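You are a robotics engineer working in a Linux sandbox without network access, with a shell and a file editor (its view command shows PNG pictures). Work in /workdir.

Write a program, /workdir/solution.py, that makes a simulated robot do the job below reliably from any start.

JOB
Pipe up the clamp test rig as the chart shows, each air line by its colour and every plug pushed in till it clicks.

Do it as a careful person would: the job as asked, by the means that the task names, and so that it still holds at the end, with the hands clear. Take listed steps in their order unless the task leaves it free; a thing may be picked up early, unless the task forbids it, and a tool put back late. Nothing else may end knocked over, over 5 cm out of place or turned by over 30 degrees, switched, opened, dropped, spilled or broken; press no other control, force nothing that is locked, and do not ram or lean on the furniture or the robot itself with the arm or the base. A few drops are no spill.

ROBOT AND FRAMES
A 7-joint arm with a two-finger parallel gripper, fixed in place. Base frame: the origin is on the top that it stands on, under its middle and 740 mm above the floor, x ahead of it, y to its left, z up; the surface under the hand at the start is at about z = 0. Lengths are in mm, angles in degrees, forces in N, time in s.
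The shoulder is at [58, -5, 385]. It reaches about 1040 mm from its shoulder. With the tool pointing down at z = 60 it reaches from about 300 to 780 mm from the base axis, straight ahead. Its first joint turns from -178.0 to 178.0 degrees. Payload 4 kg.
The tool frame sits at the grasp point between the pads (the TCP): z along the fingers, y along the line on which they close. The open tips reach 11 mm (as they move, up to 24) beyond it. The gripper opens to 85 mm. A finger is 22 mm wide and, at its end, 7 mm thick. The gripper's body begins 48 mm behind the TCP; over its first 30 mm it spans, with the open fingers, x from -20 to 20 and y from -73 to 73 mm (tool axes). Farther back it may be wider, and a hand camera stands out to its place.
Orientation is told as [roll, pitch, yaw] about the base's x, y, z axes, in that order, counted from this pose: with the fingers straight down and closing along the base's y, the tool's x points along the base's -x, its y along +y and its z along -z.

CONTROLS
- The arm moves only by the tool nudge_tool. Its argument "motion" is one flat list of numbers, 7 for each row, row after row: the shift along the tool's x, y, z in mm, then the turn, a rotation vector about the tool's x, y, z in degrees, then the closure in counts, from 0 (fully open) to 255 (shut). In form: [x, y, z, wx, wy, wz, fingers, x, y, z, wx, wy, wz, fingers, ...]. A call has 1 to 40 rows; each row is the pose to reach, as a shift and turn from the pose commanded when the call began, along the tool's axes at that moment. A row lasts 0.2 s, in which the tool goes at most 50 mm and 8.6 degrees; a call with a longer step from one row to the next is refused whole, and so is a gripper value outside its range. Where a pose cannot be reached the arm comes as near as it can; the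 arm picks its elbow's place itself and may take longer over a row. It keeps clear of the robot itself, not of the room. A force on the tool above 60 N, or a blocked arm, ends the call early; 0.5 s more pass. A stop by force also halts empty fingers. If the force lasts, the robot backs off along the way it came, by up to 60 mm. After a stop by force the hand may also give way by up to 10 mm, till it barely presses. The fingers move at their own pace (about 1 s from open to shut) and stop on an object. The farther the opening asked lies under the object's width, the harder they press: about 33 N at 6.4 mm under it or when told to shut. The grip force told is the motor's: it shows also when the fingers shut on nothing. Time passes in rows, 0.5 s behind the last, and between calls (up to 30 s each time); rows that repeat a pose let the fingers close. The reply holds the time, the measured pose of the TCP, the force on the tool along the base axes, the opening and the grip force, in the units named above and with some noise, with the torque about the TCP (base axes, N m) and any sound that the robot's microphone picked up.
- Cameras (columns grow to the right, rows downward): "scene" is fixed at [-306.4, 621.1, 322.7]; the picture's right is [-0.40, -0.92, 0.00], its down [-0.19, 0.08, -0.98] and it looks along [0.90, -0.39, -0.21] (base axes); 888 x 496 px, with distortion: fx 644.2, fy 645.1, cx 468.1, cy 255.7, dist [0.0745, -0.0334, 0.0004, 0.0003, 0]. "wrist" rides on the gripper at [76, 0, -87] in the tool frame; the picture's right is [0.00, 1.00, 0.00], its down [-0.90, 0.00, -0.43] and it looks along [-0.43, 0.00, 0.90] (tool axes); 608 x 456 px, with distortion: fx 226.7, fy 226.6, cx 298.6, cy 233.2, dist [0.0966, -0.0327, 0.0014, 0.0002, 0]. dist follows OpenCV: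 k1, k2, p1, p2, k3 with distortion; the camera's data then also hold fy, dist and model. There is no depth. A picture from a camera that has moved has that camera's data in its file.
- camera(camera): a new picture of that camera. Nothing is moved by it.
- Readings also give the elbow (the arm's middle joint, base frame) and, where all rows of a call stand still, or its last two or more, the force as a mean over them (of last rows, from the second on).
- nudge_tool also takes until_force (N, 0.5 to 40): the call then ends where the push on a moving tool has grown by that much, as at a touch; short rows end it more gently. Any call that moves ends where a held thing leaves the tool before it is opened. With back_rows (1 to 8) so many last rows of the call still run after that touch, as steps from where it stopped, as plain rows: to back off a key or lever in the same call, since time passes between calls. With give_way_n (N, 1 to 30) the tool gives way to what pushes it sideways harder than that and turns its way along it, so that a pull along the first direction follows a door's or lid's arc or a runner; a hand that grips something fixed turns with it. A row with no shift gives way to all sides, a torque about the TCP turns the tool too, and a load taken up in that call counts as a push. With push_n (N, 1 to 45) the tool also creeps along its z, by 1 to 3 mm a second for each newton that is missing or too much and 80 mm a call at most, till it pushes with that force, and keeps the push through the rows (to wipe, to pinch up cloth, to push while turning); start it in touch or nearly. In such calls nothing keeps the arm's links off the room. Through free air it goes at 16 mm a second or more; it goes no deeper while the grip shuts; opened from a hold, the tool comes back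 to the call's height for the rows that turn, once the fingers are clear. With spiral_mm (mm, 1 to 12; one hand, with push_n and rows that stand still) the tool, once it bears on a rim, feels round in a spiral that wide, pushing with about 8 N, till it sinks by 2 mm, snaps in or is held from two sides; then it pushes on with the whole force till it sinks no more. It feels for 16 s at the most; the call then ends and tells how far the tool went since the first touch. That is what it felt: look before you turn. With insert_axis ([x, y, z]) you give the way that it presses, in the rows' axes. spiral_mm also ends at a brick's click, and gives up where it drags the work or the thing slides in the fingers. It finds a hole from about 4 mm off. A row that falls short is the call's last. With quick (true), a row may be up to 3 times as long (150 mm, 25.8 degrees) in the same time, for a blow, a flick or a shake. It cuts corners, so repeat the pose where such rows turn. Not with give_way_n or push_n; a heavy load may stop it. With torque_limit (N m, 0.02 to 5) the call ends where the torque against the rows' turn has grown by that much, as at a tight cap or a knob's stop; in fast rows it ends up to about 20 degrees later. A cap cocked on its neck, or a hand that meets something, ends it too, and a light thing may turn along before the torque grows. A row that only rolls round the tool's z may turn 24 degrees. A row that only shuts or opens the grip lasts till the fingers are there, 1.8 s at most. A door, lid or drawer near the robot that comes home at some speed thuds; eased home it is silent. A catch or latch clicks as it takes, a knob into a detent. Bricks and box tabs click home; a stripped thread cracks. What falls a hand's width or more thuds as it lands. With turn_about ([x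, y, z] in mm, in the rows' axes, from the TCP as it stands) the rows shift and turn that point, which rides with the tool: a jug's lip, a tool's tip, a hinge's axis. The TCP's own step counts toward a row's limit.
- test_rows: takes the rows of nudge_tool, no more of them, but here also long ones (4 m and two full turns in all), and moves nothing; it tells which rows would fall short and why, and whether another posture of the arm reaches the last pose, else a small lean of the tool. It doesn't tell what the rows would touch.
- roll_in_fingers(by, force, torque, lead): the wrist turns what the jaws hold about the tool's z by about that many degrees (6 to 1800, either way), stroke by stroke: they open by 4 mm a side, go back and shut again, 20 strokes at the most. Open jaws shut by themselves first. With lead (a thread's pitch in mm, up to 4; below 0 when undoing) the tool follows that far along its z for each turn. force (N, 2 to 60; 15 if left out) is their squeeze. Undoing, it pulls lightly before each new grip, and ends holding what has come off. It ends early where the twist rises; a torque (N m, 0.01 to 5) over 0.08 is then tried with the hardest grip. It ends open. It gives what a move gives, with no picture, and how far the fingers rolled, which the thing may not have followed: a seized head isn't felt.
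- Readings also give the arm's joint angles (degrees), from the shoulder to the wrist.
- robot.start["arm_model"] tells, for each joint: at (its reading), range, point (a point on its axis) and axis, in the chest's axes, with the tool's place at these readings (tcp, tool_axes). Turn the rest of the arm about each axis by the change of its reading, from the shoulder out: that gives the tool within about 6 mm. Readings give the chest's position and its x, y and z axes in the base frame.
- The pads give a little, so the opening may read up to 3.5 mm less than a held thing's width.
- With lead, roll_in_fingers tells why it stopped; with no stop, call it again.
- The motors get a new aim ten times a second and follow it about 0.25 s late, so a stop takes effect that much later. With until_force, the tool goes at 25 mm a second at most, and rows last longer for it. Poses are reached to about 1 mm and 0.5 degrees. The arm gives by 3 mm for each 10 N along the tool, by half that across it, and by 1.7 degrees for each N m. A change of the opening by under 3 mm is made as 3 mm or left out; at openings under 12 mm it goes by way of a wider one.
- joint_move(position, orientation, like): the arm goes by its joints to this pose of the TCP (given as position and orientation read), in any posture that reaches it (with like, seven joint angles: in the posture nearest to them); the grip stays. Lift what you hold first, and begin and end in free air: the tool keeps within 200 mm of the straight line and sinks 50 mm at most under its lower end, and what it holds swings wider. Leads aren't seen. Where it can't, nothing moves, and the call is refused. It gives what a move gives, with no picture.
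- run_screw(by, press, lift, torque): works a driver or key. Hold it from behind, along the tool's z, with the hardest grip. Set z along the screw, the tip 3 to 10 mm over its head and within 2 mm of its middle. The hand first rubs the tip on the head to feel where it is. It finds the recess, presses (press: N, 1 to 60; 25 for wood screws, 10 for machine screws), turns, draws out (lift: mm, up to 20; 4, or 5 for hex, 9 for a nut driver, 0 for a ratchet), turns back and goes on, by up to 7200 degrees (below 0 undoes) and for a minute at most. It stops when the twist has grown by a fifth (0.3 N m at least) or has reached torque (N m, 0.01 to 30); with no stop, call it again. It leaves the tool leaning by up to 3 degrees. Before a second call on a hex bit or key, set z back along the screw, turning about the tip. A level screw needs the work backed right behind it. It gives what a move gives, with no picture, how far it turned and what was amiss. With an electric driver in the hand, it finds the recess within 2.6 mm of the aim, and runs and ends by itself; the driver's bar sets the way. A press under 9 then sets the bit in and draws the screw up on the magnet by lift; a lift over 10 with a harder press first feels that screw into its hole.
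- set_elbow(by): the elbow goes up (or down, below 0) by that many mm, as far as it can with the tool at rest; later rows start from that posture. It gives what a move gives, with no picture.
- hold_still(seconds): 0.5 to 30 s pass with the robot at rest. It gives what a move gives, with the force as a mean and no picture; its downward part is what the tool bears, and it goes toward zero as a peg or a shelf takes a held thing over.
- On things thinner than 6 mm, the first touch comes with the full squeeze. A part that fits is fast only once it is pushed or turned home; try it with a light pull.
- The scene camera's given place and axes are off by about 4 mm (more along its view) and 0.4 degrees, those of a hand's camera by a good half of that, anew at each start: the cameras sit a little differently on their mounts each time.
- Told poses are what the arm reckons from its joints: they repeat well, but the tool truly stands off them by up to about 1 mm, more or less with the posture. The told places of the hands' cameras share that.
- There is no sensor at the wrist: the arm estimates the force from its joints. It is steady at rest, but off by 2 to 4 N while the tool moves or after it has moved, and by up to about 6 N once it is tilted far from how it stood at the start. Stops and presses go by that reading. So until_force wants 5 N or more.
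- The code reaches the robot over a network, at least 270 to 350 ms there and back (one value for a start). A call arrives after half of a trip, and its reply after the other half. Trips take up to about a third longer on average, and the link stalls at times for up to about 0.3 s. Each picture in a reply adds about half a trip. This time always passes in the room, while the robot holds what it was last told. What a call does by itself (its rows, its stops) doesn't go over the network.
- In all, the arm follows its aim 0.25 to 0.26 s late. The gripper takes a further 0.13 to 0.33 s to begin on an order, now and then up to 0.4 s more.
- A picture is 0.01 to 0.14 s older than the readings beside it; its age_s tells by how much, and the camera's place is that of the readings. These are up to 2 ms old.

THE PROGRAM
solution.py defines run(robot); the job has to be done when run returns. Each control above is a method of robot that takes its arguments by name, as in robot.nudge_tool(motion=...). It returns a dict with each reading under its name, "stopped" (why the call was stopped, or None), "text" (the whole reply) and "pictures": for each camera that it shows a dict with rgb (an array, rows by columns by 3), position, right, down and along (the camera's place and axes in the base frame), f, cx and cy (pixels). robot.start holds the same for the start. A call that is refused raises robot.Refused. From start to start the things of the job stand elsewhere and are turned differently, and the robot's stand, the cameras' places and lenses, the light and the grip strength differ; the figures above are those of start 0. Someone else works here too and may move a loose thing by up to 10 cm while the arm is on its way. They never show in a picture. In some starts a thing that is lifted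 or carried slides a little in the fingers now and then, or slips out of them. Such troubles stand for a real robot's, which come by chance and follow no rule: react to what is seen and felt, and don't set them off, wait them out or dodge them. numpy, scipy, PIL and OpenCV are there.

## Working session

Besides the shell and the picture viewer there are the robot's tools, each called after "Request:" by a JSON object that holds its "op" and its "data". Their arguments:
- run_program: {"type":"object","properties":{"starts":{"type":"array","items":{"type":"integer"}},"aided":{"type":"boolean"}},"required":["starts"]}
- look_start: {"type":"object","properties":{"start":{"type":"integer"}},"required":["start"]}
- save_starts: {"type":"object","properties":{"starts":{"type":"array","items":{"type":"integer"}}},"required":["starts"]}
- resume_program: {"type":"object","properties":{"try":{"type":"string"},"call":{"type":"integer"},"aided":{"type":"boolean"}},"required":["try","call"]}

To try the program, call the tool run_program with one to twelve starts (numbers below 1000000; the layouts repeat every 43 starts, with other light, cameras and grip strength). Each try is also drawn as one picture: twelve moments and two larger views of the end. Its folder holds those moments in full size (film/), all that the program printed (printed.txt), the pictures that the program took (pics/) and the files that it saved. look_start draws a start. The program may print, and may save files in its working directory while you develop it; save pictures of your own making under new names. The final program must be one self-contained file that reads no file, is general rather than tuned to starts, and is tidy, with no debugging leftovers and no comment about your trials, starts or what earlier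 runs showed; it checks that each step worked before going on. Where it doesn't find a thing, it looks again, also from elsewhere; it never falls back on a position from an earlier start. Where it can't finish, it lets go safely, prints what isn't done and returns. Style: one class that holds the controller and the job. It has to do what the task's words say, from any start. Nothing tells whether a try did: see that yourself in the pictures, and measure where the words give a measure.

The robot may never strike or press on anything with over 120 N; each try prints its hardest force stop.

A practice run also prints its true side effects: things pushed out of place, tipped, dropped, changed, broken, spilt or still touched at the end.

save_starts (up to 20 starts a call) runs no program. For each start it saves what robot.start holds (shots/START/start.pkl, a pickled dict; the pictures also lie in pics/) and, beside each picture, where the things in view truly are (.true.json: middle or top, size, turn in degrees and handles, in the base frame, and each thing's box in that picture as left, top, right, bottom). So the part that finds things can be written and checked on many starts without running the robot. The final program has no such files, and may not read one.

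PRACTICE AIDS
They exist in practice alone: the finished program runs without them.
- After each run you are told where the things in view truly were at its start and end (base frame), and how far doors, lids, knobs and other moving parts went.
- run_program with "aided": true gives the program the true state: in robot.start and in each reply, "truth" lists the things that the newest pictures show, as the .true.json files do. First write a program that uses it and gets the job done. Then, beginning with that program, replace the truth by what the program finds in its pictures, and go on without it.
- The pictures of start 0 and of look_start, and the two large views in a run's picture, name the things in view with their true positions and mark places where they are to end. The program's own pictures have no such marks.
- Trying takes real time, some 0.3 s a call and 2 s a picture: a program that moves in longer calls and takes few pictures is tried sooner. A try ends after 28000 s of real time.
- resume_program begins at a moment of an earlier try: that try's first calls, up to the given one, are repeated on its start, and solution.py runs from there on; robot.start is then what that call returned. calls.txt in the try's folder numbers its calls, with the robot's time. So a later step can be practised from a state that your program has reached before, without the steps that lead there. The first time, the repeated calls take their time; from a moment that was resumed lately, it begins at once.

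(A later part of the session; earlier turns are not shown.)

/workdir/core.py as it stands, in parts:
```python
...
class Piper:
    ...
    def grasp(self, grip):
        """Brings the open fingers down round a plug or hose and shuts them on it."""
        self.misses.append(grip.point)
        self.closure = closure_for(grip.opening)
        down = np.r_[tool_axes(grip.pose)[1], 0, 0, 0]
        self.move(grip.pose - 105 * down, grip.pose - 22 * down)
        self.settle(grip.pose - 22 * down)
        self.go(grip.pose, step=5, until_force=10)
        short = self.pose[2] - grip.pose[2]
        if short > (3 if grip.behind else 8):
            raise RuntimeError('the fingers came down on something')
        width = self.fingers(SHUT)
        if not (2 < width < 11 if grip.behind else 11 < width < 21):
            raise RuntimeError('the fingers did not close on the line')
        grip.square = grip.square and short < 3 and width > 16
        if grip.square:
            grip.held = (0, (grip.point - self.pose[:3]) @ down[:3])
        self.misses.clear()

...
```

```bash
cd /workdir && sed -n 297,490p core.py
```

```text
def plug_in_port(view, colour, u):
    """How far out from the rig's face a plug of this colour seems to sit in the port at u; or None."""
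    n, shift = [grid.ravel() for grid in np.meshgrid(np.arange(12.0, 36, 0.25), np.arange(-3.0, 4))]
    match = plug_match(view, colour, np.column_stack([u + shift, n, np.full_like(n, PORT_HEIGHT)]),
                       unit(np.full_like(n, FACING)))
    return n[match.argmax()] if match.max() > 0.7 else None


def sleeve_ends(view, colour, pose, held):
    """How far ahead of the TCP the held sleeve seems to begin and to end."""
    ahead, down = tool_axes(pose)
    t, y = np.meshgrid(np.arange(-35.0, 30, 0.25), np.arange(-6.0, 7))
    points = pose[:3] + held[1] * down + t[..., None] * ahead + y[..., None] * np.cross(ahead, down)
    share = sample(view, view.masks[colour], points).mean(0)
    return t[0, share >= 0.8 * share.max()][[0, -1]]


def trace(own, others):
    """The cells along the longest run of a colour, which may dip under the other lines; or None."""
    solid = cv2.GaussianBlur(own, (0, 0), 0.8) > 0.45
    parts, count = ndimage.label(solid, np.ones((3, 3)))
    sizes = np.bincount(parts.ravel()) * (np.arange(count + 1) > 0)
    if sizes.max() < 30:
        return None
    solid = sizes[parts] >= 10
    cells = np.argwhere(ndimage.binary_dilation(solid | (others > 0.4), iterations=3))
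    cost = (1 / (0.03 + cv2.GaussianBlur(own + 0.15 * others, (0, 0), 1.2)))[tuple(cells.T)]
    pairs = spatial.cKDTree(cells).query_pairs(2.3, output_type='ndarray')
    weights = np.linalg.norm(cells[pairs[:, 0]] - cells[pairs[:, 1]], axis=1) * cost[pairs].mean(1)
    graph = sparse.csr_matrix((weights, pairs.T), (len(cells), len(cells)))
    end = np.argmax(sizes[parts[tuple(cells.T)]])
    for _ in range(2):
        costs, before = sparse.csgraph.dijkstra(graph, False, end, True)
        end = np.argmax(np.where(solid[tuple(cells.T)] & np.isfinite(costs), costs, -1))
    chain = [end]
    while before[chain[-1]] >= 0:
        chain.append(before[chain[-1]])
    return cells[chain]


def find_lines(view):
    """Each air line in a picture from above: its path in even steps, its lying plugs and the lines on top of it."""
    u, n = np.meshgrid(np.arange(-320.0, 760, CELL), np.arange(-70.0, BENCH_EDGE + 8, CELL))
    ground = np.dstack([u, n, np.full(u.shape, 5.0)])
    free = (n > -16) | (u < -80) | (u > 495)
    layers = {colour: sample(view, mask, ground) * free for colour, mask in view.masks.items()}
    lines = {}
    for colour, own in layers.items():
        cells = trace(own, sum(layers.values()) - own)
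        if cells is None:
            continue
        points = ground[tuple(cells.T)]
        arcs = np.r_[0, np.cumsum(np.linalg.norm(np.diff(points, axis=0), axis=1))]
        if arcs[-1] < 40:
            continue
        path = interpolate.interp1d(arcs, points, axis=0)(np.arange(0, arcs[-1], CELL))
        path = ndimage.gaussian_filter1d(path, 2, axis=0, mode='nearest')
        plugs = [fit_plug(view, colour, way[5], heading_of(way[3] - way[18])) for way in (path, path[::-1])]
        metal = [plug.middle + t * unit(plug.heading) + y * unit(plug.heading + 90)
                 for plug in plugs if plug for t, y in ((14, -7), (14, 7), (20, -4), (20, 4), (26, 0), (PLUG_TIP, 0))]
        shown = {other: sample(view, mask, path[None]) for other, mask in view.masks.items()}
        lines[colour] = SimpleNamespace(
            path=path, plugs=plugs, body=np.vstack([ground[own > 0.5], *metal]), hidden=0,
            under={other for other in shown if (shown[other] > shown[colour] + 0.1).sum() > 1})
    return lines


def turned(line):
    """The same line, told from its other end."""
    return SimpleNamespace(**{**vars(line), 'path': line.path[::-1], 'plugs': line.plugs[::-1]})


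def ends_of(line):
    """Where the middles of a line's two plugs are."""
    return [plug.middle if plug else point for plug, point in zip(line.plugs, line.path[[5, -6]])]


def holds_on(line):
    """The places (point, heading, way behind the plug) to grip a line at or near the start of its path."""
    path, plug = line.path, line.plugs[0]
    holds = [(plug.middle, plug.heading, 0)] if plug else []
    for k in range(22 if plug else 6, min(len(path) - 6, 110), 3):
        if path[k, 1] < BENCH_EDGE - 12:
            behind = k * CELL - 10 + (0 if plug else line.hidden)
            holds.append((np.r_[path[k, :2], HOSE_LYING], heading_of(path[k - 5] - path[k + 5]), behind))
    return holds


def bodies(lines, but):
    """The points that the lines of the other colours cover."""
    return np.vstack([line.body for colour, line in lines.items() if colour != but] + [np.zeros((0, 3))])


def tangling(lines, lanes, order):
    """How much the lines would drag on each other if they were moved to their lanes in this order."""
    places, cost = {colour: lines[colour].path[::3] for colour in lanes}, 0
    for k, colour in enumerate(order):
        for other in set(lanes) - {colour}:
            beside = places[other][:, 1].mean()
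            cost += 6 * (other in lines[colour].under and other not in order[:k])
            cost += 4 * (other in order[k:] and spatial.distance.cdist(lanes[colour], places[other]).min() < 15)
            cost += 1.5 * ((places[colour][:, 1].mean() > beside) != (lanes[colour][0, 1] > beside))
        places[colour] = lanes[colour]
    return cost


class Piper:
    """Drives the arm and does the job."""

    def __init__(self, robot):
        self.robot = robot
        self.reading = robot.start
        self.closure = 0
        self.fix = np.zeros(6)
        self.origin, self.axes, self.shoulder = np.zeros(3), np.eye(3), SHOULDER
        self.names, self.ports, self.boxes = PORT_NAMES, PORT_PLACES, RIG_BOXES
        self.aim = self.measured()
        self.bench = None
        self.snapped = False
        self.piping, self.lengths, self.sitting = {}, {}, {}
        self.clicked, self.misses = set(), []

    # Frames

    def set_rig(self, rig):
        """Lays the working frame on the rig, with u running towards the robot's side."""
        sockets, along, out = sockets_of(rig), unit(rig[2]), unit(rig[2] - 90)
        self.names, self.boxes = PORT_NAMES, RIG_BOXES
        if (SHOULDER - sockets.mean(0)) @ along < 0:
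            sockets, along, self.names = sockets[::-1], -along, PORT_NAMES[::-1]
            self.boxes = np.sort(RIG_BOXES * [-1, 1, 1] + [PORT_PLACES[-1], 0, 0], axis=1)
        self.axes = np.array([along, out, UP])
        self.origin = sockets[0] - SOCKET_FRONT * out - PORT_HEIGHT * UP
        self.ports = (sockets - self.origin) @ along
        self.shoulder = self.axes @ (SHOULDER - self.origin)

    def measured(self):
        """The tool's place and axes in the base frame, as last read."""
        turn = Rotation.from_euler('xyz', self.reading['orientation'], degrees=True).as_matrix()
        return np.array(self.reading['position'], float), turn @ np.diag([-1.0, 1.0, -1.0])

    def to_base(self, pose):
        ahead, down = np.array(tool_axes(pose)) @ self.axes
        return self.origin + pose[:3] @ self.axes, np.column_stack([-ahead, np.cross(ahead, down), down])

    def to_pose(self, place, turn):
        """The hand pose of a tool frame, its heading counted as the wrist is now wound."""
        point, ahead, down = self.axes @ (place - self.origin), -self.axes @ turn[:, 0], self.axes @ turn[:, 2]
        joints = self.reading['joint angles']
        wound = (joints[6] + joints[4] * np.cos(np.radians(joints[5]))) * np.linalg.det(self.axes)
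        heading = heading_of(ahead, self.inwards(point) + wound)
        return np.r_[point, heading, np.degrees(np.arcsin([ahead[2], down @ unit(heading + 90)]))]

    def inwards(self, point):
        """The heading from a point to the robot: the middle of the wrist's turning range there."""
        return heading_of(self.shoulder - point[:3], FACING)

    @property
    def pose(self):
        return self.to_pose(*self.measured())

    # Moving and looking

    def go(self, *poses, step=40, hold=0, **options):
        """Moves through the poses in straight lines; tells why it stopped, if it did."""
        way = [self.to_pose(*self.aim)]
        for pose in poses:
            change = np.array(pose, float) - way[-1]
            count = int(max(np.linalg.norm(change[:3]) / step, np.linalg.norm(change[3:]) / 7)) + 1
            way += list(way[-1] + np.outer(np.arange(1, count + 1) / count, change))
        frames = [self.to_base(pose) for pose in way[1:] + way[-1:] * hold]
        for first in range(0, len(frames), 22):
            place, turn = self.aim
            rows = [[*(turn.T @ (to - place)), *Rotation.from_matrix(turn.T @ axes).as_rotvec(degrees=True), self.closure]
                    for to, axes in frames[first:first + 22]]
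            self.reading = self.robot.nudge_tool(motion=np.ravel(rows).tolist(), **options)
            self.snapped |= 'snap' in str(self.reading.get('heard'))
            if self.reading['stopped']:
                self.aim = self.measured()
                return self.reading['stopped']
            self.aim = frames[first + len(rows) - 1]
        return None

    def move(self, *poses, step=40):
        """Moves through free air, in short stages on the mast's side, and makes sure that the hand has arrived."""
        stops = [k for k, pose in enumerate(poses[:-1], 1) if self.bearing(pose) > MAST_BEARING - 60]
        for stage in np.split(np.array(poses, float), stops):
            stopped = self.go(*stage, step=step)
            if stopped:
                raise RuntimeError(stopped)
            self.raise_elbow()
        for _ in range(2):
            miss = self.pose - poses[-1]
            if np.linalg.norm(miss[:3]) < 5 and np.linalg.norm(miss[3:]) < 4:
```

```bash
cd /workdir && sed -n 490,668p core.py
```

```text
            if np.linalg.norm(miss[:3]) < 5 and np.linalg.norm(miss[3:]) < 4:
                return
            self.go(poses[-1], hold=3)
        raise RuntimeError('the hand fell short of its aim')

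    def raise_elbow(self):
        """Brings the elbow back up when it has swung far aside, or towards the mast."""
        elbow = heading_of(np.array(self.reading['elbow']) - SHOULDER)
        swing = elbow - self.bearing(self.pose)
        if abs(swing) > 25 or (swing > 4 and elbow > MAST_BEARING - 42):
            self.reading = self.robot.set_elbow(by=200)

    def travel(self, pose, height=150):
        """Goes to a pose over the top of the rig and the air lines."""
        here, above = self.pose, np.array(pose, float)
        here[2] = max(here[2], height)
        above[2] = max(above[2], height)
        self.move(here, *self.detour(here, above), pose)

    def picture(self, camera='wrist'):
        return self.robot.camera(camera=camera)['pictures'][camera]

    # Finding the rig

    def wide_pictures(self):
        """Pictures in which to look for the rig: those of the start, then new ones with the hand elsewhere."""
        yield from (self.robot.start['pictures'][camera] for camera in ('scene', 'wrist'))
        for point in np.array([[380.0, 0, 400], [330, 220, 400], [330, -220, 400]]):
            self.origin, self.axes, self.shoulder = np.zeros(3), np.eye(3), SHOULDER
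            self.move(np.r_[self.pose[:2], point[2], self.pose[3], 0, 0], [*point, self.inwards(point) + 150, 0, 0])
            yield from (self.picture(camera) for camera in ('scene', 'wrist'))

    def find_rig(self):
        """Finds the rig roughly in a wide picture, then exactly by its sockets."""
        for picture in self.wide_pictures():
            guess = guess_rig(view_of(picture))
            try:
                if guess is not None and self.measure_rig(guess):
                    return
            except RuntimeError as trouble:
                print(f'Looking again: {trouble}.')
        raise RuntimeError('the rig was not found')

    def measure_rig(self, rig):
        """Looks at the sockets from several sides, which also calibrates the hand camera."""
        self.set_rig(rig)
        above = np.array([205, 90, 340, FACING, 0, 0])
        if self.shoulder[1] > 0 or self.overreach(above):
            return False
        self.travel(above, height=340)
        sightings, slack = [], 48
        for pose in ([205, 90, 210, FACING, 20, 0], [310, 70, 140, FACING - 40, 20, 0],
                     [170, 70, 140, FACING + 40, 20, 0], [330, 50, 115, FACING, 20, 0],
                     [110, 50, 115, FACING, 20, 0]):
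            self.move(pose)
            picture = self.picture()
            found = find_sockets(view_of(picture, self.fix), rig, slack)
            if not sightings and len(found) < 4:
                return False
            sightings.append((picture, found))
            rig, self.fix, miss = fit_rig(sightings, rig)
            self.set_rig(rig)
            slack = 8
        return miss < 0.8 and sum(len(found) for _, found in sightings) >= 12

    def look(self):
        """A picture from the hand, placed in the working frame and sorted by colour."""
        view = view_of(self.picture(), self.fix)
        view.place, view.axes = self.axes @ (view.place - self.origin), view.axes @ self.axes.T
        if self.bench is None:
            u, n = np.meshgrid(np.arange(0.0, 420, 4), np.arange(20.0, 200, 4))
            self.bench = np.median(chroma(sample(view, view.rgb, np.dstack([u, n, 0 * u]))), axis=(0, 1))[1:]
        view.bench, view.masks = self.bench, colour_masks(view.rgb, self.bench)
        return view

    # What the arm can do

    def wrist(self, pose):
        """Where the wrist is at a pose, from the shoulder and along the base's axes."""
        return (pose[:3] - TOOL_LENGTH * tool_axes(pose)[1] - self.shoulder) @ self.axes

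    def bearing(self, pose):
        return heading_of(self.wrist(pose))

    def overreach(self, pose):
        """By how much a pose is beyond what the arm can do, or too near the mast on its stand."""
        stretch = np.linalg.norm(self.wrist(pose))
        excess = [275 - stretch, stretch - 705, abs(pose[3] - self.inwards(pose)) - 160,
                  3 * (self.bearing(pose) - (MAST_BEARING - 32))]
        return np.clip(excess, 0, None).sum()

    def crowding(self, pose):
        """By how much the hand comes too near the rig or the robot's stand at a pose."""
        ahead, down = tool_axes(pose)
        points = pose[:3] + HAND @ np.array([ahead, np.cross(ahead, down), down])
        return max(0, 5 - box_gap(points, self.boxes)) + max(0, 10 - box_gap(self.origin + points @ self.axes, STAND_BOX))

    def hindrance(self, pose):
        return self.overreach(pose) + self.crowding(pose)

    def easiest(self, point, heading, held=(0, 0), tilts=TILTS):
        """The least tilted hand pose that can bring a held point there."""
        poses = [hand_pose(point, heading, tilt, held) for tilt in tilts]
        if not self.hindrance(poses[0]):
            return poses[0]
        return min(poses, key=lambda pose: 10 * self.hindrance(pose) + np.abs(pose[4:]).sum())

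    def detour(self, start, goal):
        """Poses along the straight way to a goal, moved out from the rig where the hand has no room."""
        way = np.linspace(start, goal, int(np.linalg.norm(goal[:3] - start[:3]) / 75) + 2)[1:]
        for pose in way[:-1]:
            pose += min(range(0, 81, 10), key=lambda out: self.hindrance(pose + out * OUT) + out / 5) * OUT
        return way

    # Taking hold and letting go

    def fingers(self, closure):
        """Opens or shuts the fingers with the hand at rest; gives the opening."""
        self.closure = closure
        self.go(self.to_pose(*self.aim), hold=1)
        return self.reading['gripper_width']

    def settle(self, pose):
        """Takes out what is left of the hand's error at a pose in free air."""
        miss = pose - self.pose
        if np.linalg.norm(miss[:3]) > 0.7:
            self.go(self.to_pose(*self.aim) + np.r_[miss[:3], 0, 0, 0])

    def grip_at(self, point, heading, behind, opening, flipped):
        """The least tilted grip that takes a plug or hose off the bench at this point; or None."""
        turn = heading_of(unit(heading + flipped), self.inwards(point))
        for tilt in LEANS if behind else TILTS:
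            lean, roll = np.radians(np.abs(tilt))
            depth = (point[2] - 0.8 - (opening / 2 + 7) * np.sin(roll) - 11 * np.sin(lean)) / np.cos(roll)
            pose = hand_pose(point, turn, tilt, (0, FINGERTIPS - depth))
            if not self.hindrance(pose):
                return SimpleNamespace(pose=pose, point=point, heading=heading, held=(0, FINGERTIPS - depth),
                                       behind=behind, opening=opening, flipped=flipped)
        return None

    def best_grip(self, holds, others):
        """The best grip at one of these holds, or None. A square one holds the plug fit to be plugged in."""
        best = None
        for point, heading, behind in holds:
            for opening, flipped in ((15, 0), (15, 180)) if behind else ((28, 0), (22, 0), (28, 180), (22, 180)):
                clear = strip_gap(others, point, heading, 11, 11, opening / 2 + 7) > 1.5
                cost = (30 + 0.4 * behind if behind else 28 - opening) + 120 * (not clear) + flipped / 9
                cost += 50 * sum(np.linalg.norm(point[:2] - miss[:2]) < 12 for miss in self.misses)
                grip = (not best or cost < best.cost) and self.grip_at(point, heading, behind, opening, flipped)
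                if grip:
                    grip.cost = cost + 2 * np.abs(grip.pose[4:]).sum()
                    grip.square = (clear and not (behind or flipped or grip.pose[4:].any())
                                   and strip_gap(others, point, heading, 25, PLUG_TIP, 5) > 0)
                    best = grip if not best or grip.cost < best.cost else best
        return best

    def take(self, lines, colour, end):
        """Takes hold of a line by or near one of its ends, after a close look at the place."""
        plugged = [np.array([self.ports[port], 0, 0]) for port in self.clicked & set(self.piping[colour])]
        holds = [hold for hold in holds_on(turned(lines[colour]) if end else lines[colour])
                 if all(np.linalg.norm(hold[0] - port) > 165 for port in plugged) or not hold[2]]
        plan = self.best_grip(holds, bodies(lines, colour))
        if not plan:
            raise RuntimeError(f'there is no way to take hold of the {colour} line')
        self.closure = closure_for(plan.opening)
        over = plan.point + 20 * unit(plan.pose[3])
        self.travel(self.easiest(np.r_[over[:2], 135], plan.pose[3]))

        close = find_lines(self.look())
        ways = [close[colour], turned(close[colour])] if colour in close else []
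        holds = [(point, heading, behind and max(plan.behind + (plan.point - point) @ unit(plan.heading), 20))
                 for way in ways for point, heading, behind in holds_on(way)
                 if np.linalg.norm(point - plan.point) < 60 and unit(heading) @ unit(plan.heading) > 0.5]
        grip = self.best_grip(holds, np.vstack([bodies(close, colour), bodies(lines, colour)]))
        if not grip or grip.cost > plan.cost + 60:
            self.misses.append(plan.point)
            raise RuntimeError(f'the {colour} line does not lie as it seemed')
        self.grasp(grip)
        return grip
```

```bash
cd /workdir && sed -i 's/short < 3 and width > 16$/short < 3 and width > 14.8/' core.py && grep -n "width > 14.8" core.py && cat core.py dev.py > solution.py && python -c "import ast;ast.parse(open('solution.py').read())"
```

```text
684:        grip.square = grip.square and short < 3 and width > 14.8
```

Request:
{"op": "run_program", "data": {"starts": [52,44,57,60,56,48,67,72], "aided": true}}

```text
start 52: the program ran to its end; ended at 475 s after 280 calls; force stops 2, the hardest at 60 N; side effects: none; picture: runs/013_start52/film.png
truly, at the start (base frame, mm): blue air line middle [559.0, 382.0, 4.0]; blue air plug middle [746.0, 391.0, 8.0], turned -87.0 degrees; blue air plug middle [372.0, 373.0, 8.0], turned -88.0 degrees; red air line middle [362.0, 407.0, 6.0]; red air plug middle [539.0, 347.0, 8.0], turned -116.0 degrees; red air plug middle [186.0, 468.0, 8.0], turned -110.0 degrees; yellow air line middle [560.0, 493.0, 4.0]; yellow air plug middle [761.0, 474.0, 8.0], turned -96.0 degrees; yellow air plug middle [359.0, 513.0, 8.0], turned -96.0 degrees; piping chart middle [562.0, 41.0, 133.0], turned -159.0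 degrees
truly, at the end (base frame, mm): blue air line middle [566.0, 405.0, 36.0]; blue air plug middle [635.0, 310.0, 45.0], turned 180.0 degrees; blue air plug middle [485.0, 310.0, 45.0], turned -2.0 degrees; red air line middle [385.0, 407.0, 33.0]; red air plug middle [440.0, 310.0, 45.0], turned 180.0 degrees; red air plug middle [318.0, 310.0, 45.0], turned 0.0 degrees; yellow air line middle [315.0, 412.0, 36.0]; yellow air plug middle [395.0, 310.0, 45.0], turned 180.0 degrees; yellow air plug middle [222.0, 311.0, 45.0], turned -2.0 degrees
All six plugs have clicked in.

start 44: the program ran to its end; ended at 376 s after 224 calls; force stops 0; side effects: none; picture: runs/013_start44/film.png
truly, at the start (base frame, mm): blue air line middle [446.0, 293.0, 4.0]; blue air plug middle [631.0, 318.0, 8.0], turned -82.0 degrees; blue air plug middle [261.0, 267.0, 8.0], turned -82.0 degrees; red air line middle [344.0, 253.0, 4.0]; red air plug middle [531.0, 253.0, 8.0], turned -90.0 degrees; red air plug middle [157.0, 252.0, 8.0], turned -90.0 degrees; yellow air line middle [431.0, 395.0, 4.0]; yellow air plug middle [632.0, 410.0, 8.0], turned -86.0 degrees; yellow air plug middle [229.0, 380.0, 8.0], turned -86.0 degrees
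truly, at the end (base frame, mm): blue air line middle [566.0, 306.0, 36.0]; blue air plug middle [635.0, 210.0, 45.0], turned 180.0 degrees; blue air plug middle [485.0, 210.0, 45.0], turned -1.0 degrees; red air line middle [385.0, 307.0, 32.0]; red air plug middle [440.0, 210.0, 45.0], turned 180.0 degrees; red air plug middle [318.0, 210.0, 45.0], turned 1.0 degrees; yellow air line middle [314.0, 311.0, 35.0]; yellow air plug middle [395.0, 210.0, 45.0], turned 179.0 degrees; yellow air plug middle [222.0, 210.0, 45.0], turned -1.0 degrees
Trying again: the hand fell short of its aim.
All six plugs have clicked in.

start 57: the program ran to its end; ended at 1279 s after 621 calls; force stops 0; side effects: none; picture: runs/013_start57/film.png
truly, at the start (base frame, mm): blue air line middle [436.0, -30.0, 5.0]; blue air plug middle [586.0, -143.0, 8.0], turned -125.0 degrees; blue air plug middle [296.0, 92.0, 14.0], turned -131.0 degrees; red air line middle [303.0, 84.0, 4.0]; red air plug middle [459.0, -18.0, 8.0], turned -123.0 degrees; red air plug middle [144.0, 184.0, 8.0], turned -122.0 degrees; yellow air line middle [571.0, -76.0, 4.0]; yellow air plug middle [690.0, -239.0, 8.0], turned -144.0 degrees; yellow air plug middle [453.0, 88.0, 8.0], turned -144.0 degrees; piping chart middle [263.0, -371.0, 133.0], turned 126.0 degrees
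truly, at the end (base frame, mm): blue air line middle [546.0, -114.0, 33.0]; blue air plug middle [527.0, -230.0, 45.0], turned 136.0 degrees; blue air plug middle [421.0, -124.0, 45.0], turned -43.0 degrees; red air line middle [417.0, 16.0, 28.0]; red air plug middle [389.0, -92.0, 45.0], turned 136.0 degrees; red air plug middle [303.0, -5.0, 45.0], turned -43.0 degrees; yellow air line middle [372.0, 101.0, 18.0]; yellow air plug middle [357.0, -60.0, 45.0], turned 136.0 degrees; yellow air plug middle [242.0, 233.0, 8.0], turned -116.0 degrees
Trying again: the hand fell short of its aim.
Trying again: the hand fell short of its aim.
Trying again: the hand fell short of its aim.
Trying again: the hand fell short of its aim.
Trying again: the hand fell short of its aim.
Trying again: the hand fell short of its aim.
Trying again: the hand fell short of its aim.
Trying again: the hand fell short of its aim.
Trying again: the hand fell short of its aim.
Trying again: the hand fell short of its aim.
Trying again: the hand fell short of its aim.
Trying again: the hand fell short of its aim.
Trying again: the hand fell short of its aim.
Trying again: the hand fell short of its aim.
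Trying again: stopped in row 4: the held thing left the tool; the commanded pose is now the measured one.
Trying again: the hand fell short of its aim.
Trying again: the hand fell short of its aim.
Trying again: the hand fell short of its aim.
Trying again: the hand fell short of its aim.
Trying again: the hand fell short of its aim.
Trying again: the hand fell short of its aim.
Trying again: the hand fell short of its aim.
Trying again: the hand fell short of its aim.
Not done: no plug has clicked into FREE.

start 60: the program ran to its end; ended at 469 s after 281 calls; force stops 0; side effects: none; picture: runs/013_start60/film.png
truly, at the start (base frame, mm): blue air line middle [283.0, 405.0, 5.0]; blue air plug middle [296.0, 219.0, 8.0], turned -175.0 degrees; blue air plug middle [276.0, 592.0, 14.0], turned -177.0 degrees; red air line middle [277.0, 626.0, 8.0]; red air plug middle [254.0, 443.0, 8.0], turned -10.0 degrees; red air plug middle [266.0, 812.0, 8.0], turned -175.0 degrees; yellow air line middle [300.0, 474.0, 4.0]; yellow air plug middle [338.0, 276.0, 8.0], turned -171.0 degrees; yellow air plug middle [255.0, 671.0, 8.0], turned -167.0 degrees
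truly, at the end (base frame, mm): blue air line middle [305.0, 333.0, 33.0]; blue air plug middle [210.0, 265.0, 45.0], turned 91.0 degrees; blue air plug middle [210.0, 415.0, 45.0], turned -89.0 degrees; red air line middle [308.0, 523.0, 41.0]; red air plug middle [210.0, 460.0, 45.0], turned -91.0 degrees; red air plug middle [210.0, 582.0, 45.0], turned -89.0 degrees; yellow air line middle [311.0, 585.0, 32.0]; yellow air plug middle [210.0, 505.0, 45.0], turned 89.0 degrees; yellow air plug middle [210.0, 678.0, 45.0], turned -91.0 degrees
Trying again: the red line does not lie as it seemed.
Trying again: the hand fell short of its aim.
All six plugs have clicked in.

start 56: the program ran to its end; ended at 618 s after 341 calls; force stops 0; side effects: none; picture: runs/013_start56/film.png
truly, at the start (base frame, mm): blue air line middle [583.0, -166.0, 4.0]; blue air plug middle [722.0, -290.0, 8.0], turned -136.0 degrees; blue air plug middle [431.0, -57.0, 8.0], turned -124.0 degrees; red air line middle [484.0, -38.0, 5.0]; red air plug middle [579.0, -197.0, 8.0], turned -161.0 degrees; red air plug middle [363.0, 104.0, 8.0], turned -133.0 degrees; yellow air line middle [537.0, 21.0, 4.0]; yellow air plug middle [662.0, -137.0, 8.0], turned -142.0 degrees; yellow air plug middle [412.0, 180.0, 8.0], turned -142.0 degrees; piping chart middle [352.0, -306.0, 133.0], turned 134.0 degrees
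truly, at the end (base frame, mm): blue air line middle [651.0, -148.0, 35.0]; blue air plug middle [633.0, -265.0, 45.0], turned 136.0 degrees; blue air plug middle [527.0, -159.0, 45.0], turned -46.0 degrees; red air line middle [525.0, -20.0, 32.0]; red air plug middle [495.0, -127.0, 45.0], turned 135.0 degrees; red air plug middle [409.0, -41.0, 45.0], turned -43.0 degrees; yellow air line middle [478.0, 34.0, 35.0]; yellow air plug middle [463.0, -95.0, 45.0], turned 134.0 degrees; yellow air plug middle [341.0, 27.0, 45.0], turned -47.0 degrees; piping chart middle [352.0, -306.0, 133.0], turned 134.0 degrees
Trying again: there is no way to take hold of the red line.
Trying again: there is no way to take hold of the red line.
Trying again: there is no way to take hold of the red line.
Trying again: there is no way to take hold of the red line.
Trying again: there is no way to take hold of the red line.
Trying again: there is no way to take hold of the red line.
Trying again: there is no way to take hold of the red line.
Trying again: there is no way to take hold of the red line.
Trying again: there is no way to take hold of the red line.
Trying again: there is no way to take hold of the red line.
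Trying again: there is no way to take hold of the red line.
Trying again: there is no way to take hold of the red line.
Trying again: there is no way to take hold of the red line.
Trying again: the hand fell short of its aim.
All six plugs have clicked in.

start 48: the program ran to its end; ended at 581 s after 297 calls; force stops 0; side effects: none; picture: runs/013_start48/film.png
truly, at the start (base frame, mm): blue air line middle [579.0, -253.0, 4.0]; blue air plug middle [672.0, -415.0, 8.0], turned -153.0 degrees; blue air plug middle [484.0, -93.0, 8.0], turned -150.0 degrees; red air line middle [483.0, 18.0, 4.0]; red air plug middle [584.0, -140.0, 8.0], turned -147.0 degrees; red air plug middle [382.0, 175.0, 8.0], turned -147.0 degrees; yellow air line middle [627.0, -100.0, 6.0]; yellow air plug middle [798.0, -207.0, 8.0], turned -124.0 degrees; yellow air plug middle [443.0, -17.0, 8.0], turned -112.0 degrees
truly, at the end (base frame, mm): blue air line middle [616.0, -184.0, 36.0]; blue air plug middle [598.0, -300.0, 45.0], turned 135.0 degrees; blue air plug middle [491.0, -194.0, 45.0], turned -46.0 degrees; red air line middle [488.0, -54.0, 32.0]; red air plug middle [460.0, -162.0, 45.0], turned 135.0 degrees; red air plug middle [373.0, -76.0, 45.0], turned 136.0 degrees; yellow air line middle [443.0, -1.0, 37.0]; yellow air plug middle [428.0, -130.0, 45.0], turned 135.0 degrees; yellow air plug middle [306.0, -8.0, 45.0], turned -49.0 degrees; piping chart middle [278.0, -316.0, 133.0], turned 129.0 degrees
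Trying again: stopped in row 6: the held thing left the tool; the commanded pose is now the measured one.
Trying again: the hand fell short of its aim.
All six plugs have clicked in.

start 67: the program ran to its end; ended at 509 s after 298 calls; force stops 0; side effects: none; picture: runs/013_start67/film.png
truly, at the start (base frame, mm): blue air line middle [520.0, 395.0, 4.0]; blue air plug middle [706.0, 410.0, 8.0], turned -86.0 degrees; blue air plug middle [333.0, 381.0, 8.0], turned -85.0 degrees; red air line middle [283.0, 439.0, 6.0]; red air plug middle [465.0, 401.0, 8.0], turned -112.0 degrees; red air plug middle [96.0, 456.0, 8.0], turned -92.0 degrees; yellow air line middle [346.0, 418.0, 4.0]; yellow air plug middle [537.0, 484.0, 8.0], turned -72.0 degrees; yellow air plug middle [154.0, 360.0, 8.0], turned -74.0 degrees; piping chart middle [467.0, 19.0, 133.0], turned 169.0 degrees
truly, at the end (base frame, mm): blue air line middle [567.0, 406.0, 34.0]; blue air plug middle [635.0, 310.0, 45.0], turned -180.0 degrees; blue air plug middle [485.0, 310.0, 45.0], turned 1.0 degrees; red air line middle [385.0, 408.0, 36.0]; red air plug middle [440.0, 310.0, 45.0], turned 180.0 degrees; red air plug middle [318.0, 310.0, 45.0], turned -1.0 degrees; yellow air line middle [315.0, 411.0, 32.0]; yellow air plug middle [395.0, 310.0, 45.0], turned 180.0 degrees; yellow air plug middle [222.0, 310.0, 45.0], turned 0.0 degrees
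Trying again: the hand fell short of its aim.
All six plugs have clicked in.

start 72: the program ran to its end; ended at 528 s after 312 calls; force stops 0; side effects: none; picture: runs/013_start72/film.png
truly, at the start (base frame, mm): blue air line middle [460.0, 384.0, 4.0]; blue air plug middle [647.0, 389.0, 8.0], turned -88.0 degrees; blue air plug middle [273.0, 379.0, 8.0], turned -88.0 degrees; red air line middle [358.0, 431.0, 6.0]; red air plug middle [522.0, 519.0, 8.0], turned -55.0 degrees; red air plug middle [181.0, 377.0, 8.0], turned -78.0 degrees; yellow air line middle [439.0, 447.0, 4.0]; yellow air plug middle [641.0, 443.0, 8.0], turned -88.0 degrees; yellow air plug middle [237.0, 454.0, 8.0], turned -91.0 degrees
truly, at the end (base frame, mm): blue air line middle [566.0, 406.0, 36.0]; blue air plug middle [635.0, 310.0, 45.0], turned -180.0 degrees; blue air plug middle [485.0, 310.0, 45.0], turned -2.0 degrees; red air line middle [385.0, 407.0, 36.0]; red air plug middle [440.0, 310.0, 45.0], turned 180.0 degrees; red air plug middle [318.0, 310.0, 45.0], turned -1.0 degrees; yellow air line middle [314.0, 411.0, 32.0]; yellow air plug middle [395.0, 310.0, 45.0], turned 180.0 degrees; yellow air plug middle [222.0, 310.0, 45.0], turned -2.0 degrees; piping chart middle [542.0, 74.0, 133.0], turned 175.0 degrees
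All six plugs have clicked in.
```

```bash
cd /workdir; for s in 52 44 57 60 56 48 67 72; do echo "== $s"; grep -e END -e 'MOVE FAILED' -e MAST runs/013_start$s/log.txt | cut -c1-170 | head -12; grep -c ELBOW runs/013_start$s/log.txt; done
```

```text
== 52
 473 END 6 mast 119 2, the hardest at 60 N
1
== 44
 164    MOVE FAILED (280 90 335 270 0 0) -> (280 82 334 270 0 -0) (42 17 -2 100 1 63 46) the hand fell short of its aim
 374 END 6 mast 100 None
9
== 57
 186    MOVE FAILED (280 90 335 270 0 0) -> (279 96 334 271 1 0) (0 9 -5 111 1 61 38) the hand fell short of its aim
 520    MOVE FAILED (407 42 60 270 0 24) -> (464 88 77 305 -0 2) (35 42 -2 145 0 -8 -27) the hand fell short of its aim
 547    MOVE FAILED (407 42 60 270 0 24) -> (463 88 79 304 0 2) (34 42 -2 145 6 -7 -30) the hand fell short of its aim
 584    MOVE FAILED (407 42 60 270 0 24) -> (453 83 77 300 1 7) (-15 68 -65 145 100 52 -114) the hand fell short of its aim
 617    MOVE FAILED (407 42 61 270 0 24) -> (465 88 79 305 -0 1) (41 41 5 145 31 -8 -58) the hand fell short of its aim
 654    MOVE FAILED (407 42 60 270 0 24) -> (453 83 78 300 1 7) (-15 68 -65 145 100 51 -114) the hand fell short of its aim
 686    MOVE FAILED (407 42 61 270 0 24) -> (464 88 80 305 -0 1) (40 41 5 145 30 -8 -57) the hand fell short of its aim
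 719    MOVE FAILED (407 42 60 270 0 24) -> (462 88 77 304 0 2) (34 42 -2 145 7 -8 -31) the hand fell short of its aim
 751    MOVE FAILED (407 42 61 270 0 24) -> (462 89 78 304 0 2) (33 42 -2 145 8 -8 -32) the hand fell short of its aim
 789    MOVE FAILED (407 42 60 270 0 24) -> (454 83 78 300 1 7) (-14 68 -65 145 100 52 -114) the hand fell short of its aim
 822    MOVE FAILED (407 42 60 270 0 24) -> (462 88 78 304 0 2) (34 42 -1 145 14 -8 -38) the hand fell short of its aim
 852    MOVE FAILED (407 42 60 270 0 24) -> (462 87 77 304 0 2) (34 42 -1 145 9 -7 -34) the hand fell short of its aim
41
== 60
 356    MOVE FAILED (280 90 335 270 0 0) -> (279 83 335 270 0 -0) (62 23 3 90 -1 66 -60) the hand fell short of its aim
 468 END 6 mast 135 None
1
== 56
 513    MOVE FAILED (255 212 47 185 0 0) -> (257 211 42 185 -1 1) (-11 63 -30 86 40 44 94) the hand fell short of its aim
 616 END 6 mast 191 None
2
== 48
  45    MOVE FAILED (371 76 42 360 0 0) -> (310 75 80 366 -0 0) (6 43 16 123 -39 18 -8) stopped in row 6: the held thing left the tool; the commande
 287    MOVE FAILED (280 90 335 270 0 0) -> (280 85 335 270 -0 0) (-33 19 -34 101 12 64 41) the hand fell short of its aim
 579 END 6 mast 149 None
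5
== 67
 419    MOVE FAILED (280 90 335 270 0 0) -> (280 85 335 270 0 -0) (32 31 -34 83 18 71 22) the hand fell short of its aim
 470    MAST 76 (557 120 150 344 0 -0) (104 38 24 111 -25 36 -49)
 507 END 6 mast 76 None
11
== 72
  67    MAST 94 (566 221 140 360 -0 0) (98 46 15 91 -15 44 -77)
  68    MAST 93 (566 220 150 360 -0 0) (98 45 15 91 -15 46 -77)
 488    MAST 92 (558 118 150 344 0 0) (99 36 16 112 -17 34 -55)
 490    MAST 94 (558 117 134 344 0 -0) (98 38 15 112 -18 31 -55)
 526 END 6 mast 92 None
16
```

```bash
cd /workdir && grep -B3 -A3 -e 'force' runs/013_start52/log.txt | grep -B4 -A4 -e '60' | cut -c1-220 | head -60; grep -h ELBOW runs/013_start*/log.txt | cut -c1-170 | head -30
```

```text
 178 SURVEY#5 b (17 95 176) (372 75 360) | r (212 184 179) (569 183 2) | y (256 221 184) (642 221 360) {}
 190  take blue 0 (16 96 25 176 0 0) behind 0 open 28 flip 0 square held (0.0 16.0) w 17.6 J (25 80 -36 42 39 66 134)
 196   in_hand (0.5 -0.4) true (0.6 0.9 0.4) tilt 90 dh -1 w 17.6
 201    go (0.4 18.9 61.2 270.0 0.0 0.0) {'until_force': 9} -> (0.2 27.0 61.3 270.1 0.0 0.0) F (-1 -2 1) w 17.6  stopped in row 7: the force on the tool changed by as much as was aske
 203    go (0.4 2.0 61.2 270.0 0.0 0.0) {'until_force': 24} -> (1.0 24.1 62.4 269.0 -1.9 -0.7) F (1 0 -2) w 17.6  stopped in row 7: the force on the tool changed by as much as was aske
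--
 212 SURVEY#6 b (-26 10 267) (268 150 351) | r (212 184 179) (569 183 2) | y (256 221 185) (642 221 359) {0: 24.25}
 224    go (0.0 -2.3 62.0 270.0 0.0 0.0) {'until_force': 24} -> (0.5 18.1 63.2 269.7 -1.6 -0.5) F (2 1 1) w 17.6 snap stopped in row 7: the force on the tool changed by as much as was aske
 225    go (0.5 18.1 63.2 269.7 -1.6 -0.5)  -> (0.5 18.1 63.2 269.6 -1.5 -0.5) F (2 -0 1) w 17.6  
 229  AGAIN 0 True
 232 SURVEY#7 b (-27 6 268) (267 151 353) | r (212 184 179) (569 183 2) | y (257 221 184) (642 221 360) {0: 20.0}
 244  take blue 1 (267 151 25 353 0 0) behind 0 open 28 flip 0 square held (0.0 16.8) w 17.6 J (55 60 -1 85 1 35 -49)
 250   in_hand (-0.5 -1.4) true (-1.5 0.9 1.3) tilt 90 dh -0 w 17.6
 255    go (149.9 18.8 62.0 270.0 0.0 0.0) {'until_force': 9} -> (150.0 24.6 62.0 269.8 -0.1 -0.1) F (1 3 -0) w 17.6  stopped in row 7: the force on the tool changed by as much as was aske
 257    go (149.9 -0.4 62.0 270.0 0.0 0.0) {'until_force': 24} -> (150.7 17.5 63.5 269.2 -1.9 -0.6) F (-3 24 -7) w 17.6 snap 
 258    go (150.7 17.5 63.5 269.2 -1.9 -0.6)  -> (150.6 17.6 63.4 269.3 -1.8 -0.7) F (1 2 -1) w 17.6  
 262  PLUG blue 1 True CLICK
 265 SURVEY#8 b (-27 5 269) (138 5 270) | r (212 184 179) (569 183 2) | y (256 221 185) (642 221 360) {0: 20.0, 1: 20.0}
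--
 326 SURVEY#10 b (-27 5 269) (138 5 270) | r (208 95 186) (565 94 357) | y (256 221 184) (642 221 360) {0: 20.25, 1: 20.25}
 338  take red 0 (208 96 25 185 0 0) behind 0 open 28 flip 0 square held (0.0 16.9) w 17.6 J (26 68 -38 85 52 46 90)
 344   in_hand (1.0 0.8) true (0.5 0.5 0.6) tilt 90 dh 0 w 17.6
 348    go (195.3 18.0 61.9 270.0 0.0 0.0) {'until_force': 9} -> (195.5 26.1 62.4 269.6 -0.4 0.0) F (1 0 -1) w 17.6  stopped in row 7: the force on the tool changed by as much as was aske
 350    go (195.3 1.1 61.9 270.0 0.0 0.0) {'until_force': 24} -> (195.5 19.8 63.5 269.6 -1.7 -0.3) F (1 2 1) w 17.6 snap stopped in row 7: the force on the tool changed by as much as was aske
--
 385    go (317.5 18.0 61.3 270.0 0.0 0.0) {'until_force': 9} -> (317.2 23.9 61.7 269.8 -0.6 -0.2) F (-0 9 -1) w 17.6  
 387    go (317.5 -1.1 61.3 270.0 0.0 0.0) {'until_force': 24} -> (317.5 14.6 62.9 269.6 -2.1 -0.5) F (2 30 -7) w 17.6 snap 
 388    go (317.5 14.6 62.9 269.6 -2.1 -0.5)  -> (317.4 14.6 63.0 269.7 -2.3 -0.5) F (-0 11 -5) w 17.6  
 389    go (317.4 14.6 63.0 269.7 -2.3 -0.5)  -> (317.4 14.6 63.0 269.7 -2.3 -0.6) F (-0 11 -5) w 17.6  
 393    go (318.3 11.6 139.9 269.7 -2.2 -0.6)  -> (317.6 12.2 98.0 269.9 -2.8 -0.7) F (2 0 0) w 26.7  stopped in row 4: the force on the tool passed its limit at 60 N (the 
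 393  PLUG red 4 True CLICK
 397    go ELBOW (27 34 -43 83 24 72 17) -> (36 30 -27 84 14 70 25) dt 1.8 dpose (0.0 0.0 -0.2 0.0 -0.1 0.0) 
 397 SURVEY#12 b (-27 6 269) (138 6 269) | r (187 5 270) (322 4 270) | y (257 221 185) (642 221 359) {0: 20.25, 1: 20.25, 2: 20.0, 4: 19.0}
 410  take yellow 0 (256 222 25 185 0 0) behind 0 open 28 flip 0 square held (0.0 16.9) w 17.6 J (43 72 -34 68 42 53 91)
--
 462    go (413.9 14.0 63.6 270.0 0.0 0.0) {'until_force': 9} -> (413.0 22.7 64.8 269.8 -1.3 -0.1) F (1 8 -0) w 17.6  
 465    go (413.9 -2.3 63.6 270.0 0.0 0.0) {'until_force': 24} -> (413.4 13.1 65.8 269.7 -2.6 -0.4) F (2 28 -5) w 17.6 snap 
 466    go (413.4 13.1 65.8 269.7 -2.6 -0.4)  -> (413.3 13.1 65.9 269.8 -3.0 -0.6) F (0 9 -1) w 17.6  
 467    go (413.3 13.1 65.9 269.8 -3.0 -0.6)  -> (413.3 13.1 66.0 269.9 -3.4 -0.7) F (1 9 0) w 17.6  
 470    go (414.3 9.0 139.9 269.9 -3.3 -0.7)  -> (413.3 13.0 73.4 269.9 -4.0 -0.9) F (0 1 0) w 27.2  stopped in row 2: the force on the tool passed its limit at 60 N (the 
 470  PLUG yellow 5 True CLICK
 473 SURVEY#14 b (-27 6 269) (138 6 270) | r<y (188 6 270) (322 4 271) | y (237 5 269) (427 4 271) {0: 20.25, 1: 20.5, 2: 20.75, 4: 19.0, 3: 20.0, 5: 19.25}
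 473 END 6 mast 119 2, the hardest at 60 N
  62    go ELBOW (92 31 24 131 -16 31 -55) -> (80 30 7 130 -1 30 -72) dt 1.7 dpose (-0.1 0.2 0.1 0.0 -0.1 -0.0) 
  75    go ELBOW (94 44 8 122 -9 31 -79) -> (94 44 8 122 -9 31 -79) dt 1.1 dpose (-0.3 -0.1 -0.1 0.0 0.0 0.0) 
  85    go ELBOW (96 37 10 115 -7 46 -81) -> (96 37 10 115 -7 46 -81) dt 1.2 dpose (-0.0 0.1 -0.1 0.0 -0.0 -0.1) 
  87    go ELBOW (90 29 9 118 2 45 -65) -> (91 29 9 118 2 45 -66) dt 1.1 dpose (0.4 0.2 -0.2 0.1 -0.1 -0.2) 
 295    go ELBOW (16 24 -41 96 18 67 28) -> (22 22 -32 97 13 66 32) dt 1.4 dpose (-0.5 -0.4 0.0 0.0 0.0 0.0) 
 332    go ELBOW (21 21 -31 98 12 64 34) -> (34 19 -14 98 5 64 42) dt 1.7 dpose (0.2 -0.2 -1.0 0.0 0.1 0.1) 
 340    go ELBOW (91 36 9 112 -10 33 -84) -> (91 36 9 112 -10 33 -84) dt 1.1 dpose (-0.1 -0.2 0.0 0.0 0.0 0.0) 
 342    go ELBOW (91 38 8 112 -10 31 -84) -> (91 38 8 112 -10 31 -84) dt 1.0 dpose (-0.1 -0.1 0.4 0.0 0.0 0.0) 
 374    go ELBOW (13 24 -44 98 18 66 28) -> (40 18 -6 98 2 63 44) dt 2.5 dpose (0.1 -0.2 -0.3 0.0 0.0 0.0) 
 117    go ELBOW (56 41 43 122 -49 36 -38) -> (40 35 18 122 -24 26 -63) dt 2.0 dpose (0.2 0.1 0.5 -0.1 0.1 0.0) 
 283    go ELBOW (-40 22 -44 100 16 65 36) -> (-33 19 -34 101 12 64 41) dt 1.6 dpose (-0.4 -0.3 -0.1 0.0 0.1 0.1) 
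 292    go ELBOW (-32 20 -34 100 12 64 40) -> (-19 17 -16 100 5 63 47) dt 1.7 dpose (-0.1 0.2 0.3 0.0 0.0 -0.1) 
 485    go ELBOW (-35 20 -38 100 14 64 38) -> (-26 18 -24 100 8 63 44) dt 1.6 dpose (-0.1 0.1 -0.2 0.0 -0.0 0.1) 
 558    go ELBOW (-51 30 -66 100 29 69 22) -> (-22 18 -20 101 6 63 45) dt 2.6 dpose (0.1 -0.3 -0.1 0.0 0.0 0.0) 
 397    go ELBOW (27 34 -43 83 24 72 17) -> (36 30 -27 84 14 70 25) dt 1.8 dpose (0.0 0.0 -0.2 0.0 -0.1 0.0) 
 437    go ELBOW (-26 24 -34 95 14 66 33) -> (-19 22 -24 95 10 65 38) dt 1.5 dpose (-0.1 -0.0 -0.1 0.0 0.1 0.1) 
 616    go ELBOW (-34 28 -49 94 22 68 26) -> (-22 23 -29 94 12 65 35) dt 1.8 dpose (0.1 -0.3 -0.2 0.0 0.0 0.0) 
  12    go ELBOW (-38 21 -44 101 16 65 34) -> (-32 19 -36 101 12 64 38) dt 1.5 dpose (-0.1 -0.1 -0.1 0.0 0.0 0.0) 
  30    go ELBOW (-33 18 -37 104 12 63 37) -> (-20 15 -20 104 6 62 43) dt 1.7 dpose (-0.4 -0.1 -0.4 0.0 0.0 0.2) 
  64    go ELBOW (-17 8 -24 112 4 60 36) -> (-17 8 -24 112 4 60 36) dt 1.1 dpose (0.1 -0.0 -0.2 0.0 0.1 0.0) 
  92    go ELBOW (-33 11 -44 112 9 60 30) -> (-33 11 -44 112 9 60 30) dt 1.1 dpose (0.1 -0.1 -0.2 0.0 0.0 0.0) 
 225    go ELBOW (-24 11 -34 111 7 61 32) -> (-24 11 -34 111 7 61 32) dt 1.2 dpose (-0.4 -0.2 -0.3 0.0 0.0 0.0) 
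 232    go ELBOW (-36 43 -37 117 45 36 96) -> (-20 37 -13 118 18 28 122) dt 2.1 dpose (-0.2 0.1 -0.1 0.0 0.1 0.0) 
 321    go ELBOW (-33 12 -44 111 10 61 29) -> (-33 12 -44 111 10 61 29) dt 1.1 dpose (-0.1 0.0 -0.2 0.0 0.0 0.0) 
 329    go ELBOW (-19 52 -47 104 51 48 75) -> (9 41 -2 105 3 34 117) dt 3.0 dpose (0.0 0.0 0.8 0.0 0.1 -0.1) 
 384    go ELBOW (-49 97 -82 134 82 74 -39) -> (-40 70 -56 134 72 37 -28) dt 2.5 dpose (-0.1 0.1 0.4 0.0 0.0 0.0) 
 394    go ELBOW (5 83 -80 132 83 85 -136) -> (19 54 -45 132 73 43 -125) dt 2.7 dpose (-0.1 0.1 0.2 0.0 0.0 0.0) 
 398    go ELBOW (28 55 -34 129 88 27 -174) -> (46 49 -9 130 71 7 -161) dt 2.1 dpose (0.1 0.2 0.0 0.0 0.0 0.1) 
 411    go ELBOW (-54 38 -93 111 40 76 -7) -> (-41 15 -55 111 14 62 25) dt 2.5 dpose (0.4 0.3 0.0 -0.4 0.3 -0.1) 
 436    go ELBOW (-49 97 -82 134 82 74 -39) -> (-40 70 -56 134 72 38 -27) dt 2.5 dpose (-0.5 0.4 -0.3 -0.2 0.3 -0.1) 
```

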